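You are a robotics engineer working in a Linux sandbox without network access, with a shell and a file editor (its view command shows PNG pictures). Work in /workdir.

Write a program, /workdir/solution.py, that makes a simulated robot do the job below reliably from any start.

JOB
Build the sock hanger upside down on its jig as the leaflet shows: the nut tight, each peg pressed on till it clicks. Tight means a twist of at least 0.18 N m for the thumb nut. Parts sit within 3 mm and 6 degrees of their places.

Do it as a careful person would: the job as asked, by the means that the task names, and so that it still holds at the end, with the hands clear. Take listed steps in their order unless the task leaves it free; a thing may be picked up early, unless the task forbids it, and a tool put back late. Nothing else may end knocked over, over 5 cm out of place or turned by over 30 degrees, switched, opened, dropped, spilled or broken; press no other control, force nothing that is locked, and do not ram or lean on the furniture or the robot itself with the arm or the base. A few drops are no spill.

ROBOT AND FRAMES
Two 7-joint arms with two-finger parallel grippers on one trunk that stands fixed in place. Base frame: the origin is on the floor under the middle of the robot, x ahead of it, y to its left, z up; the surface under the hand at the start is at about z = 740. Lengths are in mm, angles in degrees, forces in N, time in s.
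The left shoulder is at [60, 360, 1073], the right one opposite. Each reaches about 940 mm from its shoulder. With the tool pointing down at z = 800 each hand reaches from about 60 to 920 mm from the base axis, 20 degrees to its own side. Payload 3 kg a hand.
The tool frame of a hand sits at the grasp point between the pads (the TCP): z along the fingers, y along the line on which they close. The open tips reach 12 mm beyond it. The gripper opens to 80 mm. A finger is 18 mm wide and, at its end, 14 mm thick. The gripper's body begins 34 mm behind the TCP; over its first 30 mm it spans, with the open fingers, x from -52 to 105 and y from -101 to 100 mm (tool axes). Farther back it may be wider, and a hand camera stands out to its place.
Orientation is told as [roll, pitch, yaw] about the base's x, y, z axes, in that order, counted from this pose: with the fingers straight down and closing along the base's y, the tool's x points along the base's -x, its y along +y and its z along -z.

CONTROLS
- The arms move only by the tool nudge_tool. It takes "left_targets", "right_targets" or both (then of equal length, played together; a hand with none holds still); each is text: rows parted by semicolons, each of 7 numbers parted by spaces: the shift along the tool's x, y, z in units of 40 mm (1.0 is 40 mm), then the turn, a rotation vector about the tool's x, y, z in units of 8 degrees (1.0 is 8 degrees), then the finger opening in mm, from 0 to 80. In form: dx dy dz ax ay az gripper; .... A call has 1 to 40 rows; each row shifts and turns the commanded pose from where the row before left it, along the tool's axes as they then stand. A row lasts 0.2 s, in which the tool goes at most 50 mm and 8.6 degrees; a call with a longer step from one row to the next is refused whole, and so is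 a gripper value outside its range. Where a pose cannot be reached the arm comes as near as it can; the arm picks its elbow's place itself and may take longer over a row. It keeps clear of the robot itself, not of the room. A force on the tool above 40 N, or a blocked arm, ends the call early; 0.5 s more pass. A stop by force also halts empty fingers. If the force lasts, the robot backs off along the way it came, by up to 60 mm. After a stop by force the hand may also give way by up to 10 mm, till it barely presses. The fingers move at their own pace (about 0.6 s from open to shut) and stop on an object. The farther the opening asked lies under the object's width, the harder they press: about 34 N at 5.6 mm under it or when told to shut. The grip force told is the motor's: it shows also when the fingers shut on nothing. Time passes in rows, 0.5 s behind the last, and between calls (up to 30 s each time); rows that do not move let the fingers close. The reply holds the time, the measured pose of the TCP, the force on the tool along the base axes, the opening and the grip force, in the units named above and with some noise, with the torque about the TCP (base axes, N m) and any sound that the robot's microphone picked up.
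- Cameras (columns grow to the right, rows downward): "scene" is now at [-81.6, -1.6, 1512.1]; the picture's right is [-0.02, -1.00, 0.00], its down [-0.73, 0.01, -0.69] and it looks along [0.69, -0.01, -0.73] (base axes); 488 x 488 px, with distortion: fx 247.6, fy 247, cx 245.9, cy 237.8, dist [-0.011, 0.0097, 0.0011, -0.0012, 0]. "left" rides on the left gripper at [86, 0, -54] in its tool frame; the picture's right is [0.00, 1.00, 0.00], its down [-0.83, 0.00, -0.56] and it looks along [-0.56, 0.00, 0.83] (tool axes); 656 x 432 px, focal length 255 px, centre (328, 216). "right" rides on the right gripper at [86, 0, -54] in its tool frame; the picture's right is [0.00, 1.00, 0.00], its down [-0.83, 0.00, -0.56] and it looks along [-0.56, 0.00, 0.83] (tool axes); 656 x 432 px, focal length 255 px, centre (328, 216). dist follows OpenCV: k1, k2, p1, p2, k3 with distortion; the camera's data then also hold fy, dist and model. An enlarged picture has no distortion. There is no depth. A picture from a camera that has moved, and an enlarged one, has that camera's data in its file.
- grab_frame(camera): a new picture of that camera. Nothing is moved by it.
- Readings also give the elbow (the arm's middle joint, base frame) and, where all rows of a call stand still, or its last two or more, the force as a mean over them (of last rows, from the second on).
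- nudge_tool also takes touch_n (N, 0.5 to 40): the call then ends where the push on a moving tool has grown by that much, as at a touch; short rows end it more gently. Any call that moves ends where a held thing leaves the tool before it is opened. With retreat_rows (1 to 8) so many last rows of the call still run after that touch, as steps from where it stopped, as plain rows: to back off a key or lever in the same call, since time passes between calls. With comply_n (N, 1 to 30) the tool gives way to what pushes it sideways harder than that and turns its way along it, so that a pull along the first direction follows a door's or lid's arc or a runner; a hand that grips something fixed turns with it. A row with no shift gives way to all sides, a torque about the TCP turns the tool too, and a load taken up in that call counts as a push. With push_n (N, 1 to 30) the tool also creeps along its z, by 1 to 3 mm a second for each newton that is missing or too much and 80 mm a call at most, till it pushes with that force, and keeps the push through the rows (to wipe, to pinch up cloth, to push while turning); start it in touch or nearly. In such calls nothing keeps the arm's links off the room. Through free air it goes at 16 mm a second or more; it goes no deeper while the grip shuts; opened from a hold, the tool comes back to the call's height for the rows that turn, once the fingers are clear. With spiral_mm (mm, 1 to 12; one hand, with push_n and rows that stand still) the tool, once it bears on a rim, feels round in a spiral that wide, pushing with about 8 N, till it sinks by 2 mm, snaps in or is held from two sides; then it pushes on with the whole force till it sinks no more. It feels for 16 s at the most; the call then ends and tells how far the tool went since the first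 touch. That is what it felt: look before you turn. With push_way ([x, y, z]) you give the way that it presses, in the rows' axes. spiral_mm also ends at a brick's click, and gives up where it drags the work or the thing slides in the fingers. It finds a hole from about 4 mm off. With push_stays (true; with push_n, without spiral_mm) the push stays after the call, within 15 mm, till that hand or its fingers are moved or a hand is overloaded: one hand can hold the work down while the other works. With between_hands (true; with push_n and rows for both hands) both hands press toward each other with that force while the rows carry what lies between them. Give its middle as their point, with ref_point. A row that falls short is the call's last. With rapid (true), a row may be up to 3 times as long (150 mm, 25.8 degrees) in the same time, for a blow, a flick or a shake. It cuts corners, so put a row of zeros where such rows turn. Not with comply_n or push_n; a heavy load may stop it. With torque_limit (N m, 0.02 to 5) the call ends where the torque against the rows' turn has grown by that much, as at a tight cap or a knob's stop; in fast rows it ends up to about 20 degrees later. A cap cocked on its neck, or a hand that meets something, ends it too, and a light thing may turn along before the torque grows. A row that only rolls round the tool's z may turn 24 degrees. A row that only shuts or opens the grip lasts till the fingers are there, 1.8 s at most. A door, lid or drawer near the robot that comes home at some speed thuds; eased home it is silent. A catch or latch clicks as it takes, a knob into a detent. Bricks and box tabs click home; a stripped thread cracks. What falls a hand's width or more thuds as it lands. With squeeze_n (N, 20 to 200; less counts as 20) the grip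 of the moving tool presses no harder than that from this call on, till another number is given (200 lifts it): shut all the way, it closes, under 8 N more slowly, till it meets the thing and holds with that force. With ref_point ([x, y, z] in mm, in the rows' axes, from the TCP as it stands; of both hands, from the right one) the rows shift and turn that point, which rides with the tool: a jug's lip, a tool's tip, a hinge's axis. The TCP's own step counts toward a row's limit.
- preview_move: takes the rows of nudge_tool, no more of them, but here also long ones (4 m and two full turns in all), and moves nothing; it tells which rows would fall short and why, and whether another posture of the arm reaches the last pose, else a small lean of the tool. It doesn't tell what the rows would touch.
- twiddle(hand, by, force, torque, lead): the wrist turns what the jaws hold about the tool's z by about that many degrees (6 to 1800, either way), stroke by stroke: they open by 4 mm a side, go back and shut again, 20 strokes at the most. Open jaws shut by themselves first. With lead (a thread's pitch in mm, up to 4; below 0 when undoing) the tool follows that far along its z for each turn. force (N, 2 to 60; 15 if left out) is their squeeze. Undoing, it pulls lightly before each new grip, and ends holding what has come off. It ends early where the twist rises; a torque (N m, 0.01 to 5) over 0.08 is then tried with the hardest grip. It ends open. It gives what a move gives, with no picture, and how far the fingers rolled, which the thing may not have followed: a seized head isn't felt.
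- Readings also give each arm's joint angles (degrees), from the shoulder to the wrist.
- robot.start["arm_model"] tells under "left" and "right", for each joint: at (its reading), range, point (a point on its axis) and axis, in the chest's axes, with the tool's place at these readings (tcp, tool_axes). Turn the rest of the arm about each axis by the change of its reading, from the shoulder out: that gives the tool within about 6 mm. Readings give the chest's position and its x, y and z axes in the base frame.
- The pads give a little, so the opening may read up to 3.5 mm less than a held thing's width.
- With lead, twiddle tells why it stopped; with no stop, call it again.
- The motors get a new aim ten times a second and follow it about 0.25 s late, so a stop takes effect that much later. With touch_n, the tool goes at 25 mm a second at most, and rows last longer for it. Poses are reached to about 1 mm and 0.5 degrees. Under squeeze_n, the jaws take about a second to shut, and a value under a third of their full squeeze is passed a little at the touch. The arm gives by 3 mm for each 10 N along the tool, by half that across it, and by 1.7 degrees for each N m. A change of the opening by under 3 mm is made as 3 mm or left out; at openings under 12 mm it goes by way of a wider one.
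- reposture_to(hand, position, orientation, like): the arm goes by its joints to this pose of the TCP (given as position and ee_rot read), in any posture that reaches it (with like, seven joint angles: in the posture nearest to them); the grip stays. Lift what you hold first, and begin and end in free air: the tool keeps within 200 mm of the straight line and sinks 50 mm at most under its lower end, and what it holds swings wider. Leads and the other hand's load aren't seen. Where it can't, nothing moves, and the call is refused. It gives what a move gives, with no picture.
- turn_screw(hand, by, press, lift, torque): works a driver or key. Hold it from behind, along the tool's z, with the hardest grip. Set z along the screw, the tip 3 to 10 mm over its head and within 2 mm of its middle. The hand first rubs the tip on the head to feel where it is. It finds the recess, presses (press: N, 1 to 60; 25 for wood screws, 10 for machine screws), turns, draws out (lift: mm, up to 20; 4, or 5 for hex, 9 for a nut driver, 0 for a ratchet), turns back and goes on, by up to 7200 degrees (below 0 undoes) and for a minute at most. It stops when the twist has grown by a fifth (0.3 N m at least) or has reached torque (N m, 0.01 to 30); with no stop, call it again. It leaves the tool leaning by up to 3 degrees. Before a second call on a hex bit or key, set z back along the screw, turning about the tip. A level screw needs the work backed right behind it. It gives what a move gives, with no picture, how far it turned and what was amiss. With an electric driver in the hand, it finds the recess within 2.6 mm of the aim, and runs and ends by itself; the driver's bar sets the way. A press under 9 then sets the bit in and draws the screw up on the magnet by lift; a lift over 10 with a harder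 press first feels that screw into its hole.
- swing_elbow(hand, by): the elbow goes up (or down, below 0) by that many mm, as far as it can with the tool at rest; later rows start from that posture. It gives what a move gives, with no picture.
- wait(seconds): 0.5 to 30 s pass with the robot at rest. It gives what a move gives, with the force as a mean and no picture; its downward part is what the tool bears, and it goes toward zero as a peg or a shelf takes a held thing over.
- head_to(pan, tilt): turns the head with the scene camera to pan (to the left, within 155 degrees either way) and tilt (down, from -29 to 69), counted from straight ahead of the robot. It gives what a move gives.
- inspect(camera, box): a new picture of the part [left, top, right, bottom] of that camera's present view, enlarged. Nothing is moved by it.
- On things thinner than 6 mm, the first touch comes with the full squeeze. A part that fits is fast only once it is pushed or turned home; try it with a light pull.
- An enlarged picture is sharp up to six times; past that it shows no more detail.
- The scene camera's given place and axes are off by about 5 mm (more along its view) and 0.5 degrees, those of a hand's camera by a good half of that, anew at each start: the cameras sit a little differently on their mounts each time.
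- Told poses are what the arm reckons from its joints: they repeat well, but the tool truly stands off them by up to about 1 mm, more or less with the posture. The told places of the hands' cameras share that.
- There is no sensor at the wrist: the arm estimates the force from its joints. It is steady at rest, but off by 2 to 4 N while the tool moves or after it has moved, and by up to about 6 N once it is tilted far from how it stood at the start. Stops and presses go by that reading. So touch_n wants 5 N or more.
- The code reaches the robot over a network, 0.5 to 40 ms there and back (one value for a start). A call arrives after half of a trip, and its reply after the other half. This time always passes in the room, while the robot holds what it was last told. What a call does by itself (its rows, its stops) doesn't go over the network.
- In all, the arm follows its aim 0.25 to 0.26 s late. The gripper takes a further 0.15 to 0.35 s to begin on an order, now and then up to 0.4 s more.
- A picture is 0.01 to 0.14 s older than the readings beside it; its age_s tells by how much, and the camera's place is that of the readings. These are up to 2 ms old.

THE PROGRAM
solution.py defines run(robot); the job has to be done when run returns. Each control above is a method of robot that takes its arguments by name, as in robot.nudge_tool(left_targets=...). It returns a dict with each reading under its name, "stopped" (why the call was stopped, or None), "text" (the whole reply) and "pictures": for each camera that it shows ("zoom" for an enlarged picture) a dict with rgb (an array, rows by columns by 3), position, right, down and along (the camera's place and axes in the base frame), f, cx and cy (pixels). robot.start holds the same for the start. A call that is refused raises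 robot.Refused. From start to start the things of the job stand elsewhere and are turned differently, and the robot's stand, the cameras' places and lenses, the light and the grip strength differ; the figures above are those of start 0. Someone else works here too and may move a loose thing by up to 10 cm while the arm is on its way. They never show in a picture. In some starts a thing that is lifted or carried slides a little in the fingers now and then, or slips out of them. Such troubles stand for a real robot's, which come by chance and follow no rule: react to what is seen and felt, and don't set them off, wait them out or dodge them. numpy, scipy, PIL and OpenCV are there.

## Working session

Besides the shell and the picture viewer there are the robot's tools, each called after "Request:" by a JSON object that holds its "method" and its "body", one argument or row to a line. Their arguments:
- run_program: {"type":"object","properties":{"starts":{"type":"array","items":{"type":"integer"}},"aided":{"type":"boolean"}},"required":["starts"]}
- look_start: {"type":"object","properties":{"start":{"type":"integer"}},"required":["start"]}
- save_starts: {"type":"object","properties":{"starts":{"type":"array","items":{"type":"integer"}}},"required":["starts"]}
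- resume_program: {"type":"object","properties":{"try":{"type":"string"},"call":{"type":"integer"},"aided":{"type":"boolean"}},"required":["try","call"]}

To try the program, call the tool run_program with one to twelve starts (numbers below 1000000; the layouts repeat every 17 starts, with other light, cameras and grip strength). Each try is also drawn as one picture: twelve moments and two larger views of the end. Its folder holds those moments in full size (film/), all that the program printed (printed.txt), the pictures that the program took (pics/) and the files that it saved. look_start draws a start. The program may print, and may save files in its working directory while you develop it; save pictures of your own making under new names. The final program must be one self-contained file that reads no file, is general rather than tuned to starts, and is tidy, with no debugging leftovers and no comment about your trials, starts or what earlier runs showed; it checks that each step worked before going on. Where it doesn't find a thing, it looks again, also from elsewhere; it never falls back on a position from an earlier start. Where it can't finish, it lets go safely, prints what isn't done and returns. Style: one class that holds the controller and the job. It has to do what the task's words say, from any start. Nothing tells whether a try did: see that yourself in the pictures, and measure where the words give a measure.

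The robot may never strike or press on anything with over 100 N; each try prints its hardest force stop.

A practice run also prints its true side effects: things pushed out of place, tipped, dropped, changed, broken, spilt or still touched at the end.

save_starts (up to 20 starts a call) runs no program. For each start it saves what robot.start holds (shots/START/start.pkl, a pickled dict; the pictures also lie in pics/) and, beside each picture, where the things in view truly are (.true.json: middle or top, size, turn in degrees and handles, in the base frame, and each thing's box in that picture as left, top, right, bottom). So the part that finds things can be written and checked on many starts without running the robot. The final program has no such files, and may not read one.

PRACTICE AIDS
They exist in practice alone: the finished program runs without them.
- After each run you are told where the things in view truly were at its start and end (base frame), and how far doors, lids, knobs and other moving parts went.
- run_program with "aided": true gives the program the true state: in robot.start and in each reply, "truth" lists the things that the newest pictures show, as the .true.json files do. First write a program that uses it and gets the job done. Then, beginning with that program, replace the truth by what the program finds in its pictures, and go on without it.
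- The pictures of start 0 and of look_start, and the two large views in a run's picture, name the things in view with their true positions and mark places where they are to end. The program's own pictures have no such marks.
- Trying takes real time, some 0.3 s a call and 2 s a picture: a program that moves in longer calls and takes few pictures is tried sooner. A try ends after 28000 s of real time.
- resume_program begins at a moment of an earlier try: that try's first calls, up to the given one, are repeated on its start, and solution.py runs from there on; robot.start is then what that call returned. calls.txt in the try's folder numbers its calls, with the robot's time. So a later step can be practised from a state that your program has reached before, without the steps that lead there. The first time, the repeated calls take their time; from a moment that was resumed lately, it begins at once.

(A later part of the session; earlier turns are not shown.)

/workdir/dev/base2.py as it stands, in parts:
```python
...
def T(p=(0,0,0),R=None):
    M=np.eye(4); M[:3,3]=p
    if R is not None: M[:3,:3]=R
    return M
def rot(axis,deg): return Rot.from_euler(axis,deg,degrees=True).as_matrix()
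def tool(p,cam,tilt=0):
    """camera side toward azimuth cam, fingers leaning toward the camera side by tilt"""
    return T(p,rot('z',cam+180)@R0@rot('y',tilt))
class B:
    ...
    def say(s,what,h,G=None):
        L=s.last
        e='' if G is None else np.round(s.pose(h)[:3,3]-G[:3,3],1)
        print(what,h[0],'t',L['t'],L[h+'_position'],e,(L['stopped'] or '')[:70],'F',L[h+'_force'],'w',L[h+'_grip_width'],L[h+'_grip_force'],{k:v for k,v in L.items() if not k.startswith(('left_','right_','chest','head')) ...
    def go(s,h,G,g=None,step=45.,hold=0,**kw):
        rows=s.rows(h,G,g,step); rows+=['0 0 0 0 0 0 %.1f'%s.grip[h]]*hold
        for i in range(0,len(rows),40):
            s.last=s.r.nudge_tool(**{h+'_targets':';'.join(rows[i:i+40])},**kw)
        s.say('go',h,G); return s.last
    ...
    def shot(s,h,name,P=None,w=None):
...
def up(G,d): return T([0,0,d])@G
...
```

View /tmp/m.png

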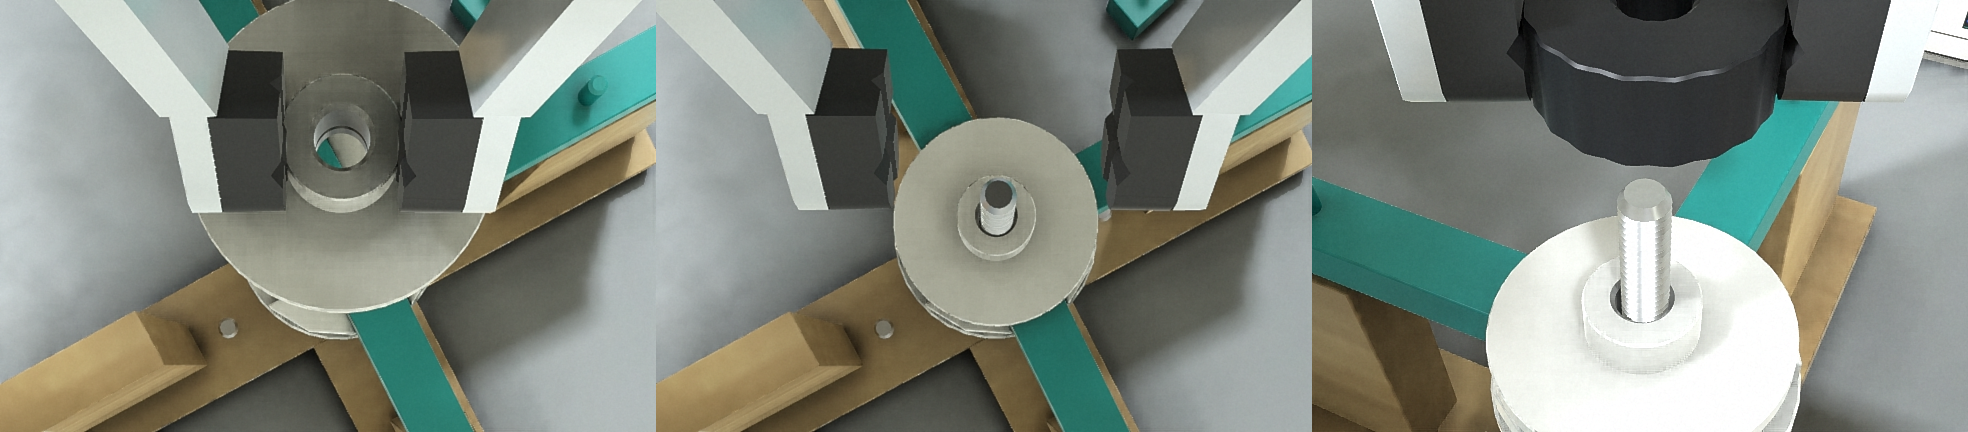

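```bash
cd /workdir; ls; ls runs dev; cat dev/base2.py; echo ------; tail -n 90 solution.py
```

```text
dev
pics
runs
shots
solution.py
start0
dev:
base.py
base2.py
kin.py
logsheet.py
mont.py
vis.py

runs:
002_start0
003_start0
004_start0
006_start0
007_start0
008_start0
009_start0
010_start0
import numpy as np, cv2, pickle
from scipy.spatial.transform import Rotation as Rot
from scipy.optimize import least_squares
R0=np.diag([-1.,1.,-1.])
def T(p=(0,0,0),R=None):
    M=np.eye(4); M[:3,3]=p
    if R is not None: M[:3,:3]=R
    return M
def rot(axis,deg): return Rot.from_euler(axis,deg,degrees=True).as_matrix()
def tool(p,cam,tilt=0):
    """camera side toward azimuth cam, fingers leaning toward the camera side by tilt"""
    return T(p,rot('z',cam+180)@R0@rot('y',tilt))
class B:
    def __init__(s,robot):
        s.r=robot; s.last=robot.start; s.grip={'left':80.,'right':80.}
        s.am=robot.start['arm_model']; s.ch=np.array(robot.start['chest position']); s.log=[]
    def pose(s,h):
        return T(s.last[h+'_position'],Rot.from_euler('xyz',s.last[h+'_ee_rot'],degrees=True).as_matrix()@R0)
    def fk(s,h,q):
        m=s.am[h]; R=np.eye(3); t=s.ch.copy(); A=[];P=[]
        for a,p,q0,qi in zip(m['axis'],m['point'],m['at'],q):
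            a=np.array(a)/np.linalg.norm(a);p=np.array(p)
            A.append(R@a);P.append(R@p+t)
            Ri=cv2.Rodrigues(a*np.radians(qi-q0))[0]
            t=t+R@(p-Ri@p); R=R@Ri
        return T(R@np.array(m['tcp'])+t,R@np.array(m['tool_axes']).T),np.array(A),np.array(P)
    def ik(s,h,G):
        rg=np.array(s.am[h]['range'])+[5,-5]; rg[3,0]=31
        sg=1 if h=='right' else -1
        d=G[:3,3]-s.ch-np.array(s.am[h]['point'][0]); az=np.degrees(np.arctan2(d[1],d[0]))
        w=d-207*G[:3,2]; a=np.degrees(np.arctan2(w@G[:3,1],-w@G[:3,0]))*sg
        q7=(a+225)%360-225
        q0=np.clip([az*sg,45,0,80,0,55,q7],rg[:,0]+1,rg[:,1]-1)
        def f(q):
            F=s.fk(h,q)[0]
            return np.r_[F[:3,3]-G[:3,3],300*cv2.Rodrigues(F[:3,:3]@G[:3,:3].T)[0].ravel(),0.003*q[2]]
        r=least_squares(f,q0,bounds=rg.T,max_nfev=60)
        return r.x,np.linalg.norm(r.fun[:6])
    def rows(s,h,G,g=None,step=45.,rstep=8.):
        A=s.pose(h)
        if g is not None: s.grip[h]=g
        rv=Rot.from_matrix(A[:3,:3].T@G[:3,:3]).as_rotvec(degrees=True); dp=G[:3,3]-A[:3,3]
        n=max(1,int(np.ceil(max(np.linalg.norm(dp)/step,np.linalg.norm(rv)/rstep))))
        out=[];Rc=A[:3,:3]
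        for i in range(n):
            out.append(' '.join('%.5f'%v for v in [*(Rc.T@dp/n/40),*(rv/n/8),s.grip[h]]))
            Rc=Rc@Rot.from_rotvec(rv/n,degrees=True).as_matrix()
        return out
    def say(s,what,h,G=None):
        L=s.last
        e='' if G is None else np.round(s.pose(h)[:3,3]-G[:3,3],1)
        print(what,h[0],'t',L['t'],L[h+'_position'],e,(L['stopped'] or '')[:70],'F',L[h+'_force'],'w',L[h+'_grip_width'],L[h+'_grip_force'],{k:v for k,v in L.items() if not k.startswith(('left_','right_','chest','head')) and 'joints allow' not in k and not k.startswith('stopped') and k not in('t','text','pictures','stopped','truth')})
    def go(s,h,G,g=None,step=45.,hold=0,**kw):
        rows=s.rows(h,G,g,step); rows+=['0 0 0 0 0 0 %.1f'%s.grip[h]]*hold
        for i in range(0,len(rows),40):
            s.last=s.r.nudge_tool(**{h+'_targets':';'.join(rows[i:i+40])},**kw)
        s.say('go',h,G); return s.last
    def still(s,h,g=None,n=1,**kw):
        if g is not None: s.grip[h]=g
        s.last=s.r.nudge_tool(**{h+'_targets':';'.join(['0 0 0 0 0 0 %.1f'%s.grip[h]]*n)},**kw)
        s.say('still',h); return s.last
    def jump(s,h,G):
        q,e=s.ik(h,G)
        try:
            s.last=s.r.reposture_to(hand=h,position=G[:3,3].tolist(),orientation=Rot.from_matrix(G[:3,:3]@R0).as_euler('xyz',degrees=True).tolist(),like=q.tolist())
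        except s.r.Refused as x: print('refused',x)
        s.say('jump %s %.1f'%(np.round(q).astype(int).tolist(),e),h,G)
    def shot(s,h,name,P=None,w=None):
        r=s.r.grab_frame(camera=h); pic=r['pictures'][h]
        out=dict(name=name,hand=h,tool=s.pose(h),width=s.last[h+'_grip_width'],pic=pic,truth=r.get('truth'),zoom=[])
        for Pi in ([] if P is None else np.atleast_2d(P)):
            d=np.array(Pi,float)-pic['position']; z=d@pic['along']
            u,v=pic['cx']+pic['f']*(d@pic['right'])/z, pic['cy']+pic['f']*(d@pic['down'])/z
            hh=w*432/656; u=np.clip(u,w/2,656-w/2); v=np.clip(v,hh/2,432-hh/2)
            out['zoom'].append(s.r.inspect(camera=h,box=[int(u-w/2),int(v-hh/2),int(u+w/2),int(v+hh/2)])['pictures']['zoom'])
        s.log.append(out); pickle.dump(s.log,open('log.pkl','wb'))
        return out
def ap(M,P): return np.asarray(P,float)@M[:3,:3].T+M[:3,3]
def up(G,d): return T([0,0,d])@G
def low(t): t=np.radians(abs(t)); return 12*np.cos(t)+8.8*np.sin(t)
def pick(b,h,G,w,over=25,top=230):
    b.jump(h,up(G,top)); b.go(h,up(G,over+15),g=w); b.go(h,up(G,over),step=8)
    b.go(h,G,step=5,touch_n=8); b.still(h,0)
    b.go(h,up(G,20),step=5); b.go(h,up(G,top))
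def put(b,h,G,w,over=12,top=150,look=None,hov=50):
    b.jump(h,up(G,top)); b.go(h,up(G,hov),hold=1)
    if look is not None: b.shot(h,'hover',look,260)
    b.go(h,up(G,over),step=8)
    b.go(h,up(G,-3),step=2,touch_n=6)
    b.still(h,w); b.go(h,up(G,hov))
    if look is not None: b.shot(h,'after',look,260)
    b.go(h,up(G,top))
HUB=T([775.2,-20.4,815.5])
def follow(b,h,poses,**kw):
    A=b.pose(h); rows=[]
    for G in poses:
        D=np.linalg.inv(A)@G; rv=Rot.from_matrix(D[:3,:3]).as_rotvec(degrees=True)
        n=max(1,int(np.ceil(max(np.linalg.norm(D[:3,3])/45,np.linalg.norm(rv)/8.2))))
        for i in range(n):
            Rc=Rot.from_rotvec(rv*i/n,degrees=True).as_matrix()
            rows.append(' '.join('%.5f'%v for v in [*(Rc.T@D[:3,3]/n/40),*(rv/n/8),b.grip[h]]))
        A=G
    for i in range(0,len(rows),40): b.last=b.r.nudge_tool(**{h+'_targets':';'.join(rows[i:i+40])},**kw)
def jump(b,h,G):
    q1,e=b.ik(h,G); q0=np.array(b.last[h+'_joint angles']); z=min(G[2,3],b.pose(h)[2,3])
    n=int(np.abs(q1-q0).max()/7)+2; P=[b.fk(h,q0+(q1-q0)*k/n)[0] for k in range(1,n)]; sag=max(z-p[2,3] for p in P)
    for p in P: p[2,3]=max(p[2,3],z)
    follow(b,h,P+[G])
    b.say('transit %s %s e%.1f sag %.0f'%(np.round(q1).astype(int).tolist(),np.round(b.last[h+'_joint angles']).astype(int).tolist(),e,sag),h,G)
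B.jump=jump
def truth(b,h,name,near):
    th=[t for t in b.r.grab_frame(camera=h)['truth'] if t['name'].endswith(name)]
    t=min(th,key=lambda t:np.linalg.norm(np.array(t['centre'][:2])-near)); print('truth',t['name'],t['centre'],t['yaw'],t['tilt']); return t['centre'][:2]
------
    def say(s,what,h,G=None):
        L=s.last
        e='' if G is None else np.round(s.pose(h)[:3,3]-G[:3,3],1)
        print(what,h[0],'t',L['t'],L[h+'_position'],e,(L['stopped'] or '')[:70],'F',L[h+'_force'],'w',L[h+'_grip_width'],L[h+'_grip_force'],{k:v for k,v in L.items() if not k.startswith(('left_','right_','chest','head')) and 'joints allow' not in k and not k.startswith('stopped') and k not in('t','text','pictures','stopped','truth')})
    def go(s,h,G,g=None,step=45.,hold=0,**kw):
        rows=s.rows(h,G,g,step); rows+=['0 0 0 0 0 0 %.1f'%s.grip[h]]*hold
        for i in range(0,len(rows),40):
            s.last=s.r.nudge_tool(**{h+'_targets':';'.join(rows[i:i+40])},**kw)
        s.say('go',h,G); return s.last
    def still(s,h,g=None,n=1,**kw):
        if g is not None: s.grip[h]=g
        s.last=s.r.nudge_tool(**{h+'_targets':';'.join(['0 0 0 0 0 0 %.1f'%s.grip[h]]*n)},**kw)
        s.say('still',h); return s.last
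    def jump(s,h,G):
        q,e=s.ik(h,G)
        try:
            s.last=s.r.reposture_to(hand=h,position=G[:3,3].tolist(),orientation=Rot.from_matrix(G[:3,:3]@R0).as_euler('xyz',degrees=True).tolist(),like=q.tolist())
        except s.r.Refused as x: print('refused',x)
        s.say('jump %s %.1f'%(np.round(q).astype(int).tolist(),e),h,G)
    def shot(s,h,name,P=None,w=None):
        r=s.r.grab_frame(camera=h); pic=r['pictures'][h]
        out=dict(name=name,hand=h,tool=s.pose(h),width=s.last[h+'_grip_width'],pic=pic,truth=r.get('truth'),zoom=[])
        for Pi in ([] if P is None else np.atleast_2d(P)):
            d=np.array(Pi,float)-pic['position']; z=d@pic['along']
            u,v=pic['cx']+pic['f']*(d@pic['right'])/z, pic['cy']+pic['f']*(d@pic['down'])/z
            hh=w*432/656; u=np.clip(u,w/2,656-w/2); v=np.clip(v,hh/2,432-hh/2)
            out['zoom'].append(s.r.inspect(camera=h,box=[int(u-w/2),int(v-hh/2),int(u+w/2),int(v+hh/2)])['pictures']['zoom'])
        s.log.append(out); pickle.dump(s.log,open('log.pkl','wb'))
        return out
def ap(M,P): return np.asarray(P,float)@M[:3,:3].T+M[:3,3]
def up(G,d): return T([0,0,d])@G
def low(t): t=np.radians(abs(t)); return 12*np.cos(t)+8.8*np.sin(t)
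def pick(b,h,G,w,over=25,top=230):
    b.jump(h,up(G,top)); b.go(h,up(G,over+15),g=w); b.go(h,up(G,over),step=8)
    b.go(h,G,step=5,touch_n=8); b.still(h,0)
    b.go(h,up(G,20),step=5); b.go(h,up(G,top))
def put(b,h,G,w,over=12,top=150,look=None,hov=50):
    b.jump(h,up(G,top)); b.go(h,up(G,hov),hold=1)
    if look is not None: b.shot(h,'hover',look,260)
    b.go(h,up(G,over),step=8)
    b.go(h,up(G,-3),step=2,touch_n=6)
    b.still(h,w); b.go(h,up(G,hov))
    if look is not None: b.shot(h,'after',look,260)
    b.go(h,up(G,top))
HUB=T([775.2,-20.4,815.5])
def follow(b,h,poses,**kw):
    A=b.pose(h); rows=[]
    for G in poses:
        D=np.linalg.inv(A)@G; rv=Rot.from_matrix(D[:3,:3]).as_rotvec(degrees=True)
        n=max(1,int(np.ceil(max(np.linalg.norm(D[:3,3])/45,np.linalg.norm(rv)/8.2))))
        for i in range(n):
            Rc=Rot.from_rotvec(rv*i/n,degrees=True).as_matrix()
            rows.append(' '.join('%.5f'%v for v in [*(Rc.T@D[:3,3]/n/40),*(rv/n/8),b.grip[h]]))
        A=G
    for i in range(0,len(rows),40): b.last=b.r.nudge_tool(**{h+'_targets':';'.join(rows[i:i+40])},**kw)
def jump(b,h,G):
    q1,e=b.ik(h,G); q0=np.array(b.last[h+'_joint angles']); z=min(G[2,3],b.pose(h)[2,3])
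    n=int(np.abs(q1-q0).max()/7)+2; P=[b.fk(h,q0+(q1-q0)*k/n)[0] for k in range(1,n)]; sag=max(z-p[2,3] for p in P)
    for p in P: p[2,3]=max(p[2,3],z)
    follow(b,h,P+[G])
    b.say('transit %s %s e%.1f sag %.0f'%(np.round(q1).astype(int).tolist(),np.round(b.last[h+'_joint angles']).astype(int).tolist(),e,sag),h,G)
B.jump=jump
def truth(b,h,name,near):
    th=[t for t in b.r.grab_frame(camera=h)['truth'] if t['name'].endswith(name)]
    t=min(th,key=lambda t:np.linalg.norm(np.array(t['centre'][:2])-near)); print('truth',t['name'],t['centre'],t['yaw'],t['tilt']); return t['centre'][:2]
def run(robot):
    b=B(robot); h='left'
    for (x,y,a),cam,t,slot in [((606.9,252.5,-80.2),180,0,180),((746,263,-90),0,27,0),((699,127,-76),0,28,-90),((803,126,-82),180,0,90)]:
        print('ARM',slot)
        A=T([x,y,740],rot('z',a)); g=tool([-22,0,low(t)+1],cam,t)
        pick(b,h,A@g,30)
        P=HUB@T(R=rot('z',slot))@T([69,0,0])
        put(b,h,P@g,30)
        truth(b,h,'hub',[775,-20])
    print('DISC')
    g=tool([0,0,3.8+low(38)],0,38)
    b.jump(h,up(T([881,286,740],rot('z',-5))@g,200)); truth(b,h,'disc',[881,286])
    b.go(h,up(T([881,286,740],rot('z',-5))@g,60)); xy=truth(b,h,'disc',[881,286])
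    pick(b,h,T([*xy,740],rot('z',-5))@g,34,top=200)
    put(b,h,HUB@T([0,0,10],rot('z',-28))@g,34,over=39,hov=60,look=[775,-20,850])
    print('NUT')
    g=tool([0,0,1+low(35)],0,35)
    pick(b,h,T([894.8,129.4,740],rot('z',-15))@g,44,top=220)
    put(b,h,T([660,90,740],rot('z',-15))@g,44,top=230)
    b.jump(h,tool([550,400,1050],180))
    h='right'
    g=tool([0,0,13],180)
    pick(b,h,T([660,90,740],rot('z',45))@g,44)
    G=T([775.2,-20.5,861],rot('z',25))@g
    b.jump(h,up(G,110)); b.go(h,up(G,20),hold=1); b.shot(h,'nut',[775,-20,860],200)
```

```bash
cd /workdir; cat dev/vis.py; cat dev/mont.py dev/logsheet.py; cat dev/kin.py
```

```text
import numpy as np, cv2
from scipy.spatial import ConvexHull
from scipy.ndimage import gaussian_filter1d
from scipy.spatial.transform import Rotation as Rot
from scipy.optimize import least_squares
def T(p=(0,0,0),R=None):
    M=np.eye(4); M[:3,3]=p
    if R is not None: M[:3,:3]=R
    return M
def rot(axis,deg): return Rot.from_euler(axis,deg,degrees=True).as_matrix()
def ap(M,P): return np.asarray(P,float)@M[:3,:3].T+M[:3,3]
inv=np.linalg.inv
def delta(v): return T(v[:3],cv2.Rodrigues(np.radians(np.array(v[3:6],float)))[0])
def block(x0,x1,y0,y1,z0,z1): return np.array([[x,y,z] for x in(x0,x1) for y in(y0,y1) for z in(z0,z1)],float)
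def ring(r,z,x=0,y=0,n=24):
    a=np.arange(n)*2*np.pi/n
    return np.c_[x+r*np.cos(a),y+r*np.sin(a),np.full(n,float(z))]
def lathe(prof,x=0,y=0,n=24): return np.vstack([ring(r,z,x,y,n) for r,z in prof])
def model(solids=(),holes=(),lines=(),pitch=1.2):
    E=[];planes=[]
    for pts in solids:
        h=ConvexHull(pts); eq=h.equations
        planes.append(np.unique(np.round(eq,5),axis=0))
        for i,(tri,nb) in enumerate(zip(h.simplices,h.neighbors)):
            for k,j in enumerate(nb):
                c=eq[i,:3]@eq[j,:3]
                if j>i and c<0.99999:
                    a,b=pts[np.delete(tri,k)]
                    E.append((a,b,eq[i,:3],eq[j,:3],c<0.85))
    up=np.array([0,0,1.])
    for r in holes: E+=[(a,b,up,up,True) for a,b in zip(r,np.roll(r,1,0))]
    for a,b,n in lines: E.append((np.array(a,float),np.array(b,float),np.array(n,float),np.array(n,float),True))
    rows=[]
    for a,b,n1,n2,s in E:
        L=np.linalg.norm(b-a); n=max(1,int(round(L/pitch)))
        rows+=[np.r_[a+(b-a)*(i+.5)/n,(b-a)/L,n1,n2,s] for i in range(n)]
    return dict(e=np.array(rows),planes=planes)
def view(pic,corr=np.eye(4)):
    C=T(pic['position'],Rot.from_matrix(np.c_[pic['right'],pic['down'],pic['along']]).as_matrix())@corr
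    return dict(rgb=pic['rgb'],img=cv2.GaussianBlur(pic['rgb'].astype(np.float32),(0,0),0.7),C=C,f=pic['f'],c=np.array([pic['cx'],pic['cy']])-0.5)
def proj(v,P):
    q=ap(inv(v['C']),P); return v['c']+v['f']*q[...,:2]/q[...,2:]
def ray(v,uv):
    uv=np.asarray(uv,float)
    return np.concatenate([(uv-v['c'])/v['f'],np.ones(uv.shape[:-1]+(1,))],-1)@v['C'][:3,:3].T
def onz(v,uv,z):
    d=ray(v,uv); o=v['C'][:3,3]; return o+d*(z-o[2])/d[...,2:]
def hidden(P,eye,planes):
    d=eye-P; L=np.linalg.norm(d,axis=1); out=np.zeros(len(P),bool)
    for pl in planes:
        a=P@pl[:,:3].T+pl[:,3]+0.02; b=(d/L[:,None])@pl[:,:3].T
        t=-a/np.where(abs(b)<1e-9,1e-9,b)
        out|=np.where(b<0,t,-np.inf).max(1).clip(0.05)<np.minimum(np.where(b>=0,t,np.inf).min(1),L)
    return out
def visible(v,m,M,others=()):
    e=m['e']; eye=ap(inv(M),v['C'][:3,3]); d=eye-e[:,:3]
    f1=(d*e[:,6:9]).sum(1)>0; f2=(d*e[:,9:12]).sum(1)>0
    ok=np.where(e[:,12]>0,f1|f2,f1!=f2)
    uv=proj(v,ap(M,e[:,:3])); H,W=v['rgb'].shape[:2]
    ok&=(uv>4).all(1)&(uv<[W-5,H-5]).all(1)
    i=np.flatnonzero(ok); i=i[~hidden(e[i,:3],eye,m['planes'])]
    for m2,M2 in others: i=i[~hidden(ap(inv(M2)@M,e[i,:3]),ap(inv(M2),v['C'][:3,3]),m2['planes'])]
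    return i
def match(v,P,D,reach):
    uv=proj(v,P); t=proj(v,P+0.1*D)-uv; t/=np.linalg.norm(t,axis=1)[:,None]+1e-9; n=t[:,::-1]*[1,-1]
    s=np.arange(-reach-2,reach+2.01,0.5)
    prof=0
    for k in(-1.5,0,1.5):
        g=(uv[:,None]+n[:,None]*s[None,:,None]+k*t[:,None]).astype(np.float32)
        prof=prof+cv2.remap(v['img'],g[...,0],g[...,1],cv2.INTER_LINEAR,borderMode=cv2.BORDER_REPLICATE)/3
    g=np.linalg.norm(gaussian_filter1d(prof,1.2,axis=1,order=1),axis=2)*2
    peak=(g[:,1:-1]>g[:,:-2])&(g[:,1:-1]>=g[:,2:])
    sc=peak*np.sqrt(g[:,1:-1])*np.exp(-0.5*(s[1:-1]/(0.7*reach))**2)
    k=sc.argmax(1)+1; i=np.arange(len(P)); a,b,c=g[i,k-1],g[i,k],g[i,k+1]
    off=s[k]+0.25*(a-c)/np.minimum(a-2*b+c,-1e-6)
    w=np.clip((b-2)/8,0,1)*(sc.max(1)>0)
    return uv+n*np.clip(off,-reach-2,reach+2)[:,None],n,w
def draw(v,m,M,others=(),S=1):
    im=cv2.resize(v['rgb'],None,fx=S,fy=S,interpolation=cv2.INTER_CUBIC)
    for u in proj(v,ap(M,m['e'][visible(v,m,M,others),:3])):
        cv2.circle(im,tuple(np.round(((u+.5)*S-.5)*8).astype(int)),8,(255,0,255),-1,cv2.LINE_AA,3)
    return im
def sheet(ims,cols=3,f='/tmp/m.png',flip=True):
    from PIL import Image
    h=max(i.shape[0] for i in ims);w=max(i.shape[1] for i in ims)
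    W=Image.new('RGB',(w*cols,h*((len(ims)+cols-1)//cols)))
    for k,a in enumerate(ims): W.paste(Image.fromarray(a[::-1,::-1] if flip else a),((k%cols)*w,(k//cols)*h))
    W.save(f)
def shapefit(views,build,x0,prior,names,reaches=(12,8,5,3,2,2),mount=None,others=None,pv=0.4):
    """build(x)-> list of solids (point arrays) ; edges are carried by vertex index so that shape can vary"""
    x0=np.array(x0,float); n=len(x0); nv=len(views)
    x=np.r_[x0,np.zeros(6),np.zeros(3*nv)]; xp=x.copy()
    sig=np.r_[prior,mount if mount is not None else [2,2,2,.2,.2,.2],np.full(3*nv,pv)]
    def cam(x,k): return dict(views[k],C=T(x[n+6+3*k:n+9+3*k])@views[k]['C']@delta(x[n:n+6]))
    for reach in reaches:
        S,Hs=build(x[:n]); m=model(S,Hs); allp=np.vstack(list(S)+list(Hs))
        # each sample as a blend of two vertices
        e=m['e']; A=[];Bb=[];U=[]
        for r in e:
            d=allp-r[:3]; t=d@r[3:6]; on=np.linalg.norm(d-t[:,None]*r[3:6],axis=1)<1e-4
            a=np.argmax(np.where(on&(t<0),t,-1e9)); b=np.argmin(np.where(on&(t>0),t,1e9))
            A.append(a);Bb.append(b);U.append(-t[a]/(t[b]-t[a]))
        A=np.array(A);Bb=np.array(Bb);U=np.array(U)[:,None]
        ms=[]
        for k in range(nv):
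            v=cam(x,k); i=visible(v,m,np.eye(4),others[k] if others else ()); ms.append((i,)+match(v,e[i,:3],e[i,3:6],reach))
        def f(y):
            S,Hs=build(y[:n]); p=np.vstack(list(S)+list(Hs)); P=p[A]*(1-U)+p[Bb]*U
            r=np.concatenate([((proj(cam(y,k),P[i])-t)*nn).sum(1)*w for k,(i,t,nn,w) in enumerate(ms)])
            c=max(0.5,reach/5); r=np.sign(r)*c*np.sqrt(np.log1p((r/c)**2))
            return np.r_[r/2,(y-xp)/sig]
        r=least_squares(f,x,max_nfev=12,x_scale=sig.clip(0,1)); x=r.x
    print({k:round(float(v),2) for k,v in zip(names,x)}); print('mount',x[n:n+6].round(2),'views',x[n+6:].round(1),'med',np.median(abs(r.fun))*2)
    S,Hs=build(x[:n]); m=model(S,Hs)
    return x,[draw(cam(x,k),m,np.eye(4),others[k] if others else ()) for k in range(nv)]
def normals(v,P,D):
    uv=proj(v,P); t=proj(v,P+0.1*D)-uv; t/=np.linalg.norm(t,axis=1)[:,None]+1e-9
    return uv,t[:,::-1]*[1,-1]
def shift(v,P,D,reach):
    uv,n=normals(v,P,D); step=max(1.,reach/20)
    im=cv2.GaussianBlur(v['img'],(0,0),step*0.7)
    gx,gy=[cv2.Sobel(im,cv2.CV_32F,a,1-a)/8*step for a in(1,0)]
    s=np.arange(-20,21)*step; s=s[abs(s)<=reach]; S=np.stack(np.meshgrid(s,s),-1).reshape(-1,2)
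    k=slice(None,None,max(1,len(P)//200))
    g=(uv[k,None]+S).astype(np.float32)
    a,b=[cv2.remap(x,g[...,0],g[...,1],cv2.INTER_LINEAR) for x in(gx,gy)]
    r=np.linalg.norm(a*n[k,None,:1]+b*n[k,None,1:],axis=2)
    sc=np.sqrt(r.clip(0,40)).mean(0)*(1-0.15*(S**2).sum(1)/reach**2)
    return uv+S[sc.argmax()],n,np.ones(len(P))
def fit(items,pose,sigma,search):
    sigma=np.array(sigma,float)+1e-6; x=np.zeros(6)
    for it,mm in enumerate((search,2.,1.2,.7,.5,.4)):
        M=pose@delta(x); obs=[]
        for v,m,others in items:
            e=m['e'][visible(v,m,M,others)]
            if len(e)<10: continue
            P=ap(M,e[:,:3]); D=e[:,3:6]@M[:3,:3].T
            px=v['f']/np.median(ap(inv(v['C']),P)[:,2])
            obs.append((v,e[:,:3],max(.6,.25*mm*px) if it else 50.)+(match if it else shift)(v,P,D,max(2.,mm*px)))
        if not obs: return pose,0
        def res(x): return np.concatenate([((proj(v,ap(pose@delta(x),P))-t)*n).sum(1) for v,P,c,t,n,w in obs])
        w=np.concatenate([o[5] for o in obs]); c=np.concatenate([np.full(len(o[1]),o[2]) for o in obs])
        for _ in range(4):
            r=res(x); J=np.array([(res(x+d)-r)/.01 for d in np.eye(6)*.01]).T
            W=w/(1+(r/c)**2)/(3. if it else 30.)**2
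            x=x-np.linalg.solve(J.T@(J*W[:,None])+np.diag(sigma**-2),J.T@(W*r)+x/sigma**2)
    return pose@delta(x),float(np.mean(w*(abs(r)<2*c)))
def padlines(w,th=9.6,zb=9.55,zt=-5.7,xb=-8.8):
    h=w/2;o=[]
    for s in(1,-1):
        o+=[((8.8,s*(h+th),-4.5),(8.8,s*(h+th),6),(1,0,0)),((8.8,s*(h+2.5),zb),(8.8,s*(h+8),zb),(1,0,0)),((xb,s*(h+3),zt),(xb,s*(h+8.5),zt),(0,0,-1))]
    return o
def calib(zooms,M0,w):
    I=inv(M0); m=model(lines=[(ap(I,a),ap(I,b),I[:3,:3]@n) for a,b,n in padlines(w)],pitch=.3)
    X,q=fit([(dict(view(z),C=np.eye(4)),m,()) for z in zooms],np.eye(4),[2,2,2,.2,.2,.2],5)
    return M0@inv(X),q
import sys,glob
from PIL import Image, ImageDraw
# usage: mont.py cols rot files...
cols=int(sys.argv[1]); rot=int(sys.argv[2]); fs=sys.argv[3:]
ims=[Image.open(f).convert('RGB').rotate(rot) for f in fs]
w=max(i.size[0] for i in ims); h=max(i.size[1] for i in ims)
W=Image.new('RGB',(w*cols,h*((len(ims)+cols-1)//cols)))
for k,(i,f) in enumerate(zip(ims,fs)):
    ImageDraw.Draw(i).text((3,3),f.split('/')[-1],fill=(255,0,255))
    W.paste(i,((k%cols)*w,(k//cols)*h))
W.save('/tmp/m.png')
import sys,pickle; sys.path.insert(0,'/workdir/dev')
from vis import sheet
import glob
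L=pickle.load(open(glob.glob(f'/workdir/runs/{sys.argv[1]}*/log.pkl')[0],'rb'))
sel=[int(a) for a in sys.argv[2:]] or range(len(L))
sheet([(L[i]['zoom'][0] if L[i]['zoom'] else L[i]['pic'])['rgb'] for i in sel])
print([L[i]['name'] for i in sel])
import numpy as np, pickle
from scipy.spatial.transform import Rotation as Rot
from scipy.optimize import least_squares
d=pickle.load(open('/workdir/shots/0/start.pkl','rb'))
AM=d['arm_model']; CH=np.array([0,0,1073.])
R0=np.diag([-1.,1.,-1.])
def rpy2R(rpy): return Rot.from_euler('xyz',rpy,degrees=True).as_matrix()@R0
def fk(h,q):
    m=AM[h]; R=np.eye(3); t=np.zeros(3)
    for a,p,q0,qi in zip(m['axis'],m['point'],m['at'],q):
        a=np.array(a);a/=np.linalg.norm(a);p=np.array(p)
        Ri=Rot.from_rotvec(a*(qi-q0),degrees=True).as_matrix()
        t=t+R@(p-Ri@p); R=R@Ri
    return R@np.array(m['tcp'])+t+CH, R@np.array(m['tool_axes']).T
def margin(h,p,R):
    """spare stretch (mm) of shoulder-wrist for a TCP pose"""
    S=np.array([60,360 if h=='left' else -360,1073.])
    w=np.array(p)-R[:,2]*207-S
    ax=w@R[:,2]; rad=np.linalg.norm(w-ax*R[:,2])
    return 719.4-np.hypot(ax,rad-88)
if __name__=='__main__':
    print(fk('right',[18.2, 69.2, 21.9, 30.8, -20.5, 82.0, 29.5]))
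    print(margin('right',[788.8, -20.9, 929.2],rpy2R([0,0,0])), margin('left',[853.7, 282.9, 850.1],rpy2R([-0.2, 2.8, 0.9])))
    for h in ['left','right']:
      for name,p,axis in [('hub',[775,-20,845],'y'),('arm+x',[844,-20,826],'y'),('arm+x in',[825,-20,826],'y'),('arm-y',[775,-89,826],'x'),('arm-y in',[775,-70,826],'x'),('arm+y',[775,49,826],'x'),('peg+x in',[848,-20,880],'y'),('peg+x out',[896,-20,880],'y'),('peg+y in',[775,53,880],'x'),('peg+y out',[775,101,880],'x'),('red',[775,-20,900],'y'),('red',[775,-20,900],'x')]:
        s=1 if h=='right' else -1
        print(h,name,axis,[int(margin(h,p,rpy2R([0,-t,0] if axis=='y' else [s*t,0,0]))) for t in range(0,65,5)])
    for p in [[912,129,746],[938,282,746],[880,280,746],[830,133,746]]:
        az=np.degrees(np.arctan2(p[1]-360,p[0]-60))
        print(p,[int(margin('left',p,rpy2R([0,-t,az]))) for t in range(0,65,5)])
```

```bash
cd /workdir; cp dev/base2.py solution.py; cat >> solution.py <<'EOF'
def run(robot):
    b=B(robot) if 'arm_model' in robot.start else None
    print(list(robot.start.keys()))
    if b is None:
        return
    h='right'; b.grip[h]=0
    g=tool([0,0,13],180)
    G=T([775.2,-20.5,861],rot('z',25))@g
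    print(robot.grab_frame(camera=h).get('truth'))
    b.go(h,up(G,6),step=5)
    b.go(h,up(G,-6),step=2,touch_n=6)
    b.shot(h,'on',[775,-20,860],200)
    for i in range(8):
        b.last=robot.twiddle(hand=h,by=1080,force=15,torque=0.24,lead=1.25)
        b.say('tw',h); print(b.last['text'][:600])
        o=b.shot(h,'tw',[775,-20,850],200)
        print([(t['name'],t['centre'],t['yaw'],t['tilt']) for t in o['truth'] if 'nut' in t['name'] or 'hub' in t['name']])
        if 'twist' in (b.last['stopped'] or ''): break
EOF
```

```text
(no output)
```

Request:
{"method": "resume_program", "body": {
  "try": "010_start0",
  "call": 110,
  "aided": true
}}

```text
start 0: the program ran to its end; ended at 408 s after 14 calls; force stops 0; side effects: none; picture: runs/011_start0/film.png
truly, at the start (base frame, mm): hanger arm middle [607.0, 252.0, 749.0], turned -80.0 degrees; hanger arm middle [699.0, 127.0, 749.0], turned -76.0 degrees; hanger arm middle [746.0, 263.0, 749.0], turned -90.0 degrees; hanger arm middle [803.0, 126.0, 749.0], turned -82.0 degrees; clamp disc middle [881.0, 286.0, 746.0], turned -101.0 degrees; yellow hanger peg middle [765.0, -262.0, 779.0], turned -117.0 degrees; blue hanger peg middle [777.0, -335.0, 779.0], turned -117.0 degrees; yellow hanger peg middle [724.0, -342.0, 779.0], turned -117.0 degrees; blue hanger peg middle [805.0, -282.0, 779.0], turned -117.0 degrees; yellow hanger peg middle [750.0, -389.0, 779.0], turned -117.0 degrees; blue hanger peg middle [752.0, -288.0, 779.0], turned -117.0 degrees; yellow hanger peg middle [791.0, -308.0, 779.0], turned -117.0 degrees; blue hanger peg middle [711.0, -369.0, 779.0], turned -117.0 degrees; thumb nut middle [895.0, 129.0, 746.0], turned -77.0 degrees; red hanger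 peg middle [738.0, -315.0, 779.0], turned -117.0 degrees; hanger hub middle [775.0, -20.0, 806.0], turned -90.0 degrees
truly, at the end (base frame, mm): hanger arm middle [706.0, -27.0, 825.0], turned -180.0 degrees; hanger arm middle [698.0, 128.0, 749.0], turned -76.0 degrees; hanger arm middle [844.0, -27.0, 825.0], turned 1.0 degrees; hanger arm middle [775.0, 42.0, 825.0], turned 90.0 degrees; clamp disc middle [776.0, -27.0, 832.0], turned -125.0 degrees; yellow hanger peg middle [765.0, -262.0, 779.0], turned -117.0 degrees; blue hanger peg middle [777.0, -335.0, 779.0], turned -117.0 degrees; yellow hanger peg middle [724.0, -342.0, 779.0], turned -117.0 degrees; blue hanger peg middle [805.0, -282.0, 779.0], turned -117.0 degrees; yellow hanger peg middle [750.0, -389.0, 779.0], turned -117.0 degrees; blue hanger peg middle [752.0, -288.0, 779.0], turned -117.0 degrees; yellow hanger peg middle [791.0, -308.0, 779.0], turned -117.0 degrees; blue hanger peg middle [711.0, -369.0, 779.0], turned -117.0 degrees; thumb nut middle [775.0, -27.0, 844.0], turned 90.0 degrees; red hanger peg middle [738.0, -315.0, 779.0], turned -117.0 degrees; hanger hub middle [775.0, -27.0, 806.0], turned -90.0 degrees
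 [0.2, -1.5, 1.7] w 29.1 33.7 {}
tw r t 266.6 [774.2, -21.0, 865.0]   F [-0.2, -1.4, 1.5] w 45.8 0.1 {'fingers rolled': 1000.0, 'strokes': 7}
t: 266.6
left_position: [549.8, 399.3, 1048.7]
left_ee_rot: [-0.1, -0.6, -0.1]
left_force: [1.3, -1.5, 1.9]
left_mean force: [1.31, -1.38, 1.75]
left_wrist_torque: [-0.11, 0.11, -0.31]
left_grip_width: 43.9
left_grip_force: 0.0
left_joint angles: [-7.5, -8.5, 2.8, 131.9, 0.7, 55.9, -5.2]
left_elbow: [95.0, 361.0, 1397.8]
right_position: [774.2, -21.0, 865.0]
right_ee_rot: [0.4, -0.1, -75.4]
right_force: [-0.2, -1.4, 1.5]
right_mean force: [-0.12, -1.32, 1.57]
right_wrist_torque: [0.13, -0.16, -0.06]
right_grip_width: 45.8
right_grip_force: 0.1
right_joint angles: [30.5, 61.6, -9.7, 52.7, 9.1, 
[('thumb nut', [775.0, -23.0, 848.0], -6.0, 0), ('hanger hub', [775.0, -23.0, 806.0], -91.0, 0)]
tw r t 329.6 [774.3, -22.9, 862.3]   F [0.4, 0.5, 3.4] w 44.6 0.1 {'fingers rolled': 900.0, 'strokes': 6}
t: 329.6
left_position: [549.8, 399.3, 1048.7]
left_ee_rot: [-0.1, -0.6, 0.0]
left_force: [0.9, -2.4, 1.8]
left_mean force: [0.86, -2.47, 1.8]
left_wrist_torque: [0.19, 0.25, -0.35]
left_grip_width: 43.9
left_grip_force: 0.0
left_joint angles: [-7.4, -8.5, 2.7, 131.9, 0.7, 55.9, -5.2]
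left_elbow: [95.0, 361.0, 1397.8]
right_position: [774.3, -22.9, 862.3]
right_ee_rot: [0.0, -0.4, -76.0]
right_force: [0.4, 0.5, 3.4]
right_mean force: [0.49, 0.4, 3.29]
right_wrist_torque: [-0.04, 0.05, 0.03]
right_grip_width: 44.6
right_grip_force: 0.1
right_joint angles: [30.7, 62.3, -10.3, 51.9, 9.5, 66.5, 98
[('thumb nut', [775.0, -23.0, 845.0], 173.0, 0), ('hanger hub', [775.0, -23.0, 806.0], -91.0, 0)]
tw r t 407.8 [774.9, -21.0, 859.2]  the twist at the wrist rose to the torque asked for F [0.2, 0.7, 1.5] w 44.6 0.1 {'fingers rolled': 724.0, 'strokes': 7}
t: 407.8
left_position: [549.8, 399.3, 1048.7]
left_ee_rot: [-0.1, -0.6, 0.0]
left_force: [1.4, -1.0, 1.5]
left_mean force: [1.53, -0.91, 1.62]
left_wrist_torque: [0.08, 0.08, -0.07]
left_grip_width: 43.9
left_grip_force: 0.1
left_joint angles: [-7.4, -8.5, 2.7, 131.9, 0.7, 55.9, -5.2]
left_elbow: [95.0, 361.0, 1397.8]
right_position: [774.9, -21.0, 859.2]
right_ee_rot: [0.1, 0.1, 86.5]
right_force: [0.2, 0.7, 1.5]
right_mean force: [0.47, 0.72, 1.41]
right_wrist_torque: [-0.12, -0.05, -0.01]
right_grip_width: 44.6
right_grip_force: 0.1
right_joint angles: [18.5, 63.5, 13.6, 50.6, -13.3, 67.1,
[('thumb nut', [775.0, -27.0, 844.0], 90.0, 0), ('hanger hub', [775.0, -27.0, 806.0], -90.0, 0)]
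```

```bash
cd /workdir; grep -v '^left_\|^right_' runs/011_start0/printed.txt | cut -c1-400 | tail -n 42; python3 dev/logsheet.py 011
```

```text
['stopped', 'text', 't', 'left_position', 'left_ee_rot', 'left_force', 'left_wrist_torque', 'left_grip_width', 'left_grip_force', 'left_joint angles', 'left_elbow', 'right_position', 'right_ee_rot', 'right_force', 'right_wrist_torque', 'right_grip_width', 'right_grip_force', 'right_joint angles', 'right_elbow', 'chest position', 'chest axes', 'head pan, tilt', '3.28 times; it has an f, cx and cy o
[{'name': 'hanger arm', 'centre': [707.0, -21.0, 825.0], 'size': [122.0, 16.0, 18.0], 'yaw': -178.0, 'tilt': 0, 'foot_top_z': [816.0, 834.0]}, {'name': 'hanger arm', 'centre': [698.0, 128.0, 749.0], 'size': [122.0, 16.0, 18.0], 'yaw': -76.0, 'tilt': 0, 'foot_top_z': [740.0, 758.0]}, {'name': 'hanger arm', 'centre': [845.0, -21.0, 825.0], 'size': [122.0, 16.0, 18.0], 'yaw': -1.0, 'tilt': 0, 'foot_t
go r t 199.1 [775.3, -20.5, 879.9] [ 0.1  0.  -0.1]  F [-0.5, 0.9, 1.4] w 29.1 33.9 {}
go r t 200.8 [775.1, -20.1, 868.1] [-0.1  0.4  0.1]  F [0.2, -1.5, 1.7] w 29.1 33.7 {}
tw r t 266.6 [774.2, -21.0, 865.0]   F [-0.2, -1.4, 1.5] w 45.8 0.1 {'fingers rolled': 1000.0, 'strokes': 7}
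t: 266.6
[('thumb nut', [775.0, -23.0, 848.0], -6.0, 0), ('hanger hub', [775.0, -23.0, 806.0], -91.0, 0)]
tw r t 329.6 [774.3, -22.9, 862.3]   F [0.4, 0.5, 3.4] w 44.6 0.1 {'fingers rolled': 900.0, 'strokes': 6}
t: 329.6
[('thumb nut', [775.0, -23.0, 845.0], 173.0, 0), ('hanger hub', [775.0, -23.0, 806.0], -91.0, 0)]
tw r t 407.8 [774.9, -21.0, 859.2]  the twist at the wrist rose to the torque asked for F [0.2, 0.7, 1.5] w 44.6 0.1 {'fingers rolled': 724.0, 'strokes': 7}
t: 407.8
[('thumb nut', [775.0, -27.0, 844.0], 90.0, 0), ('hanger hub', [775.0, -27.0, 806.0], -90.0, 0)]
['on', 'tw', 'tw', 'tw']
```

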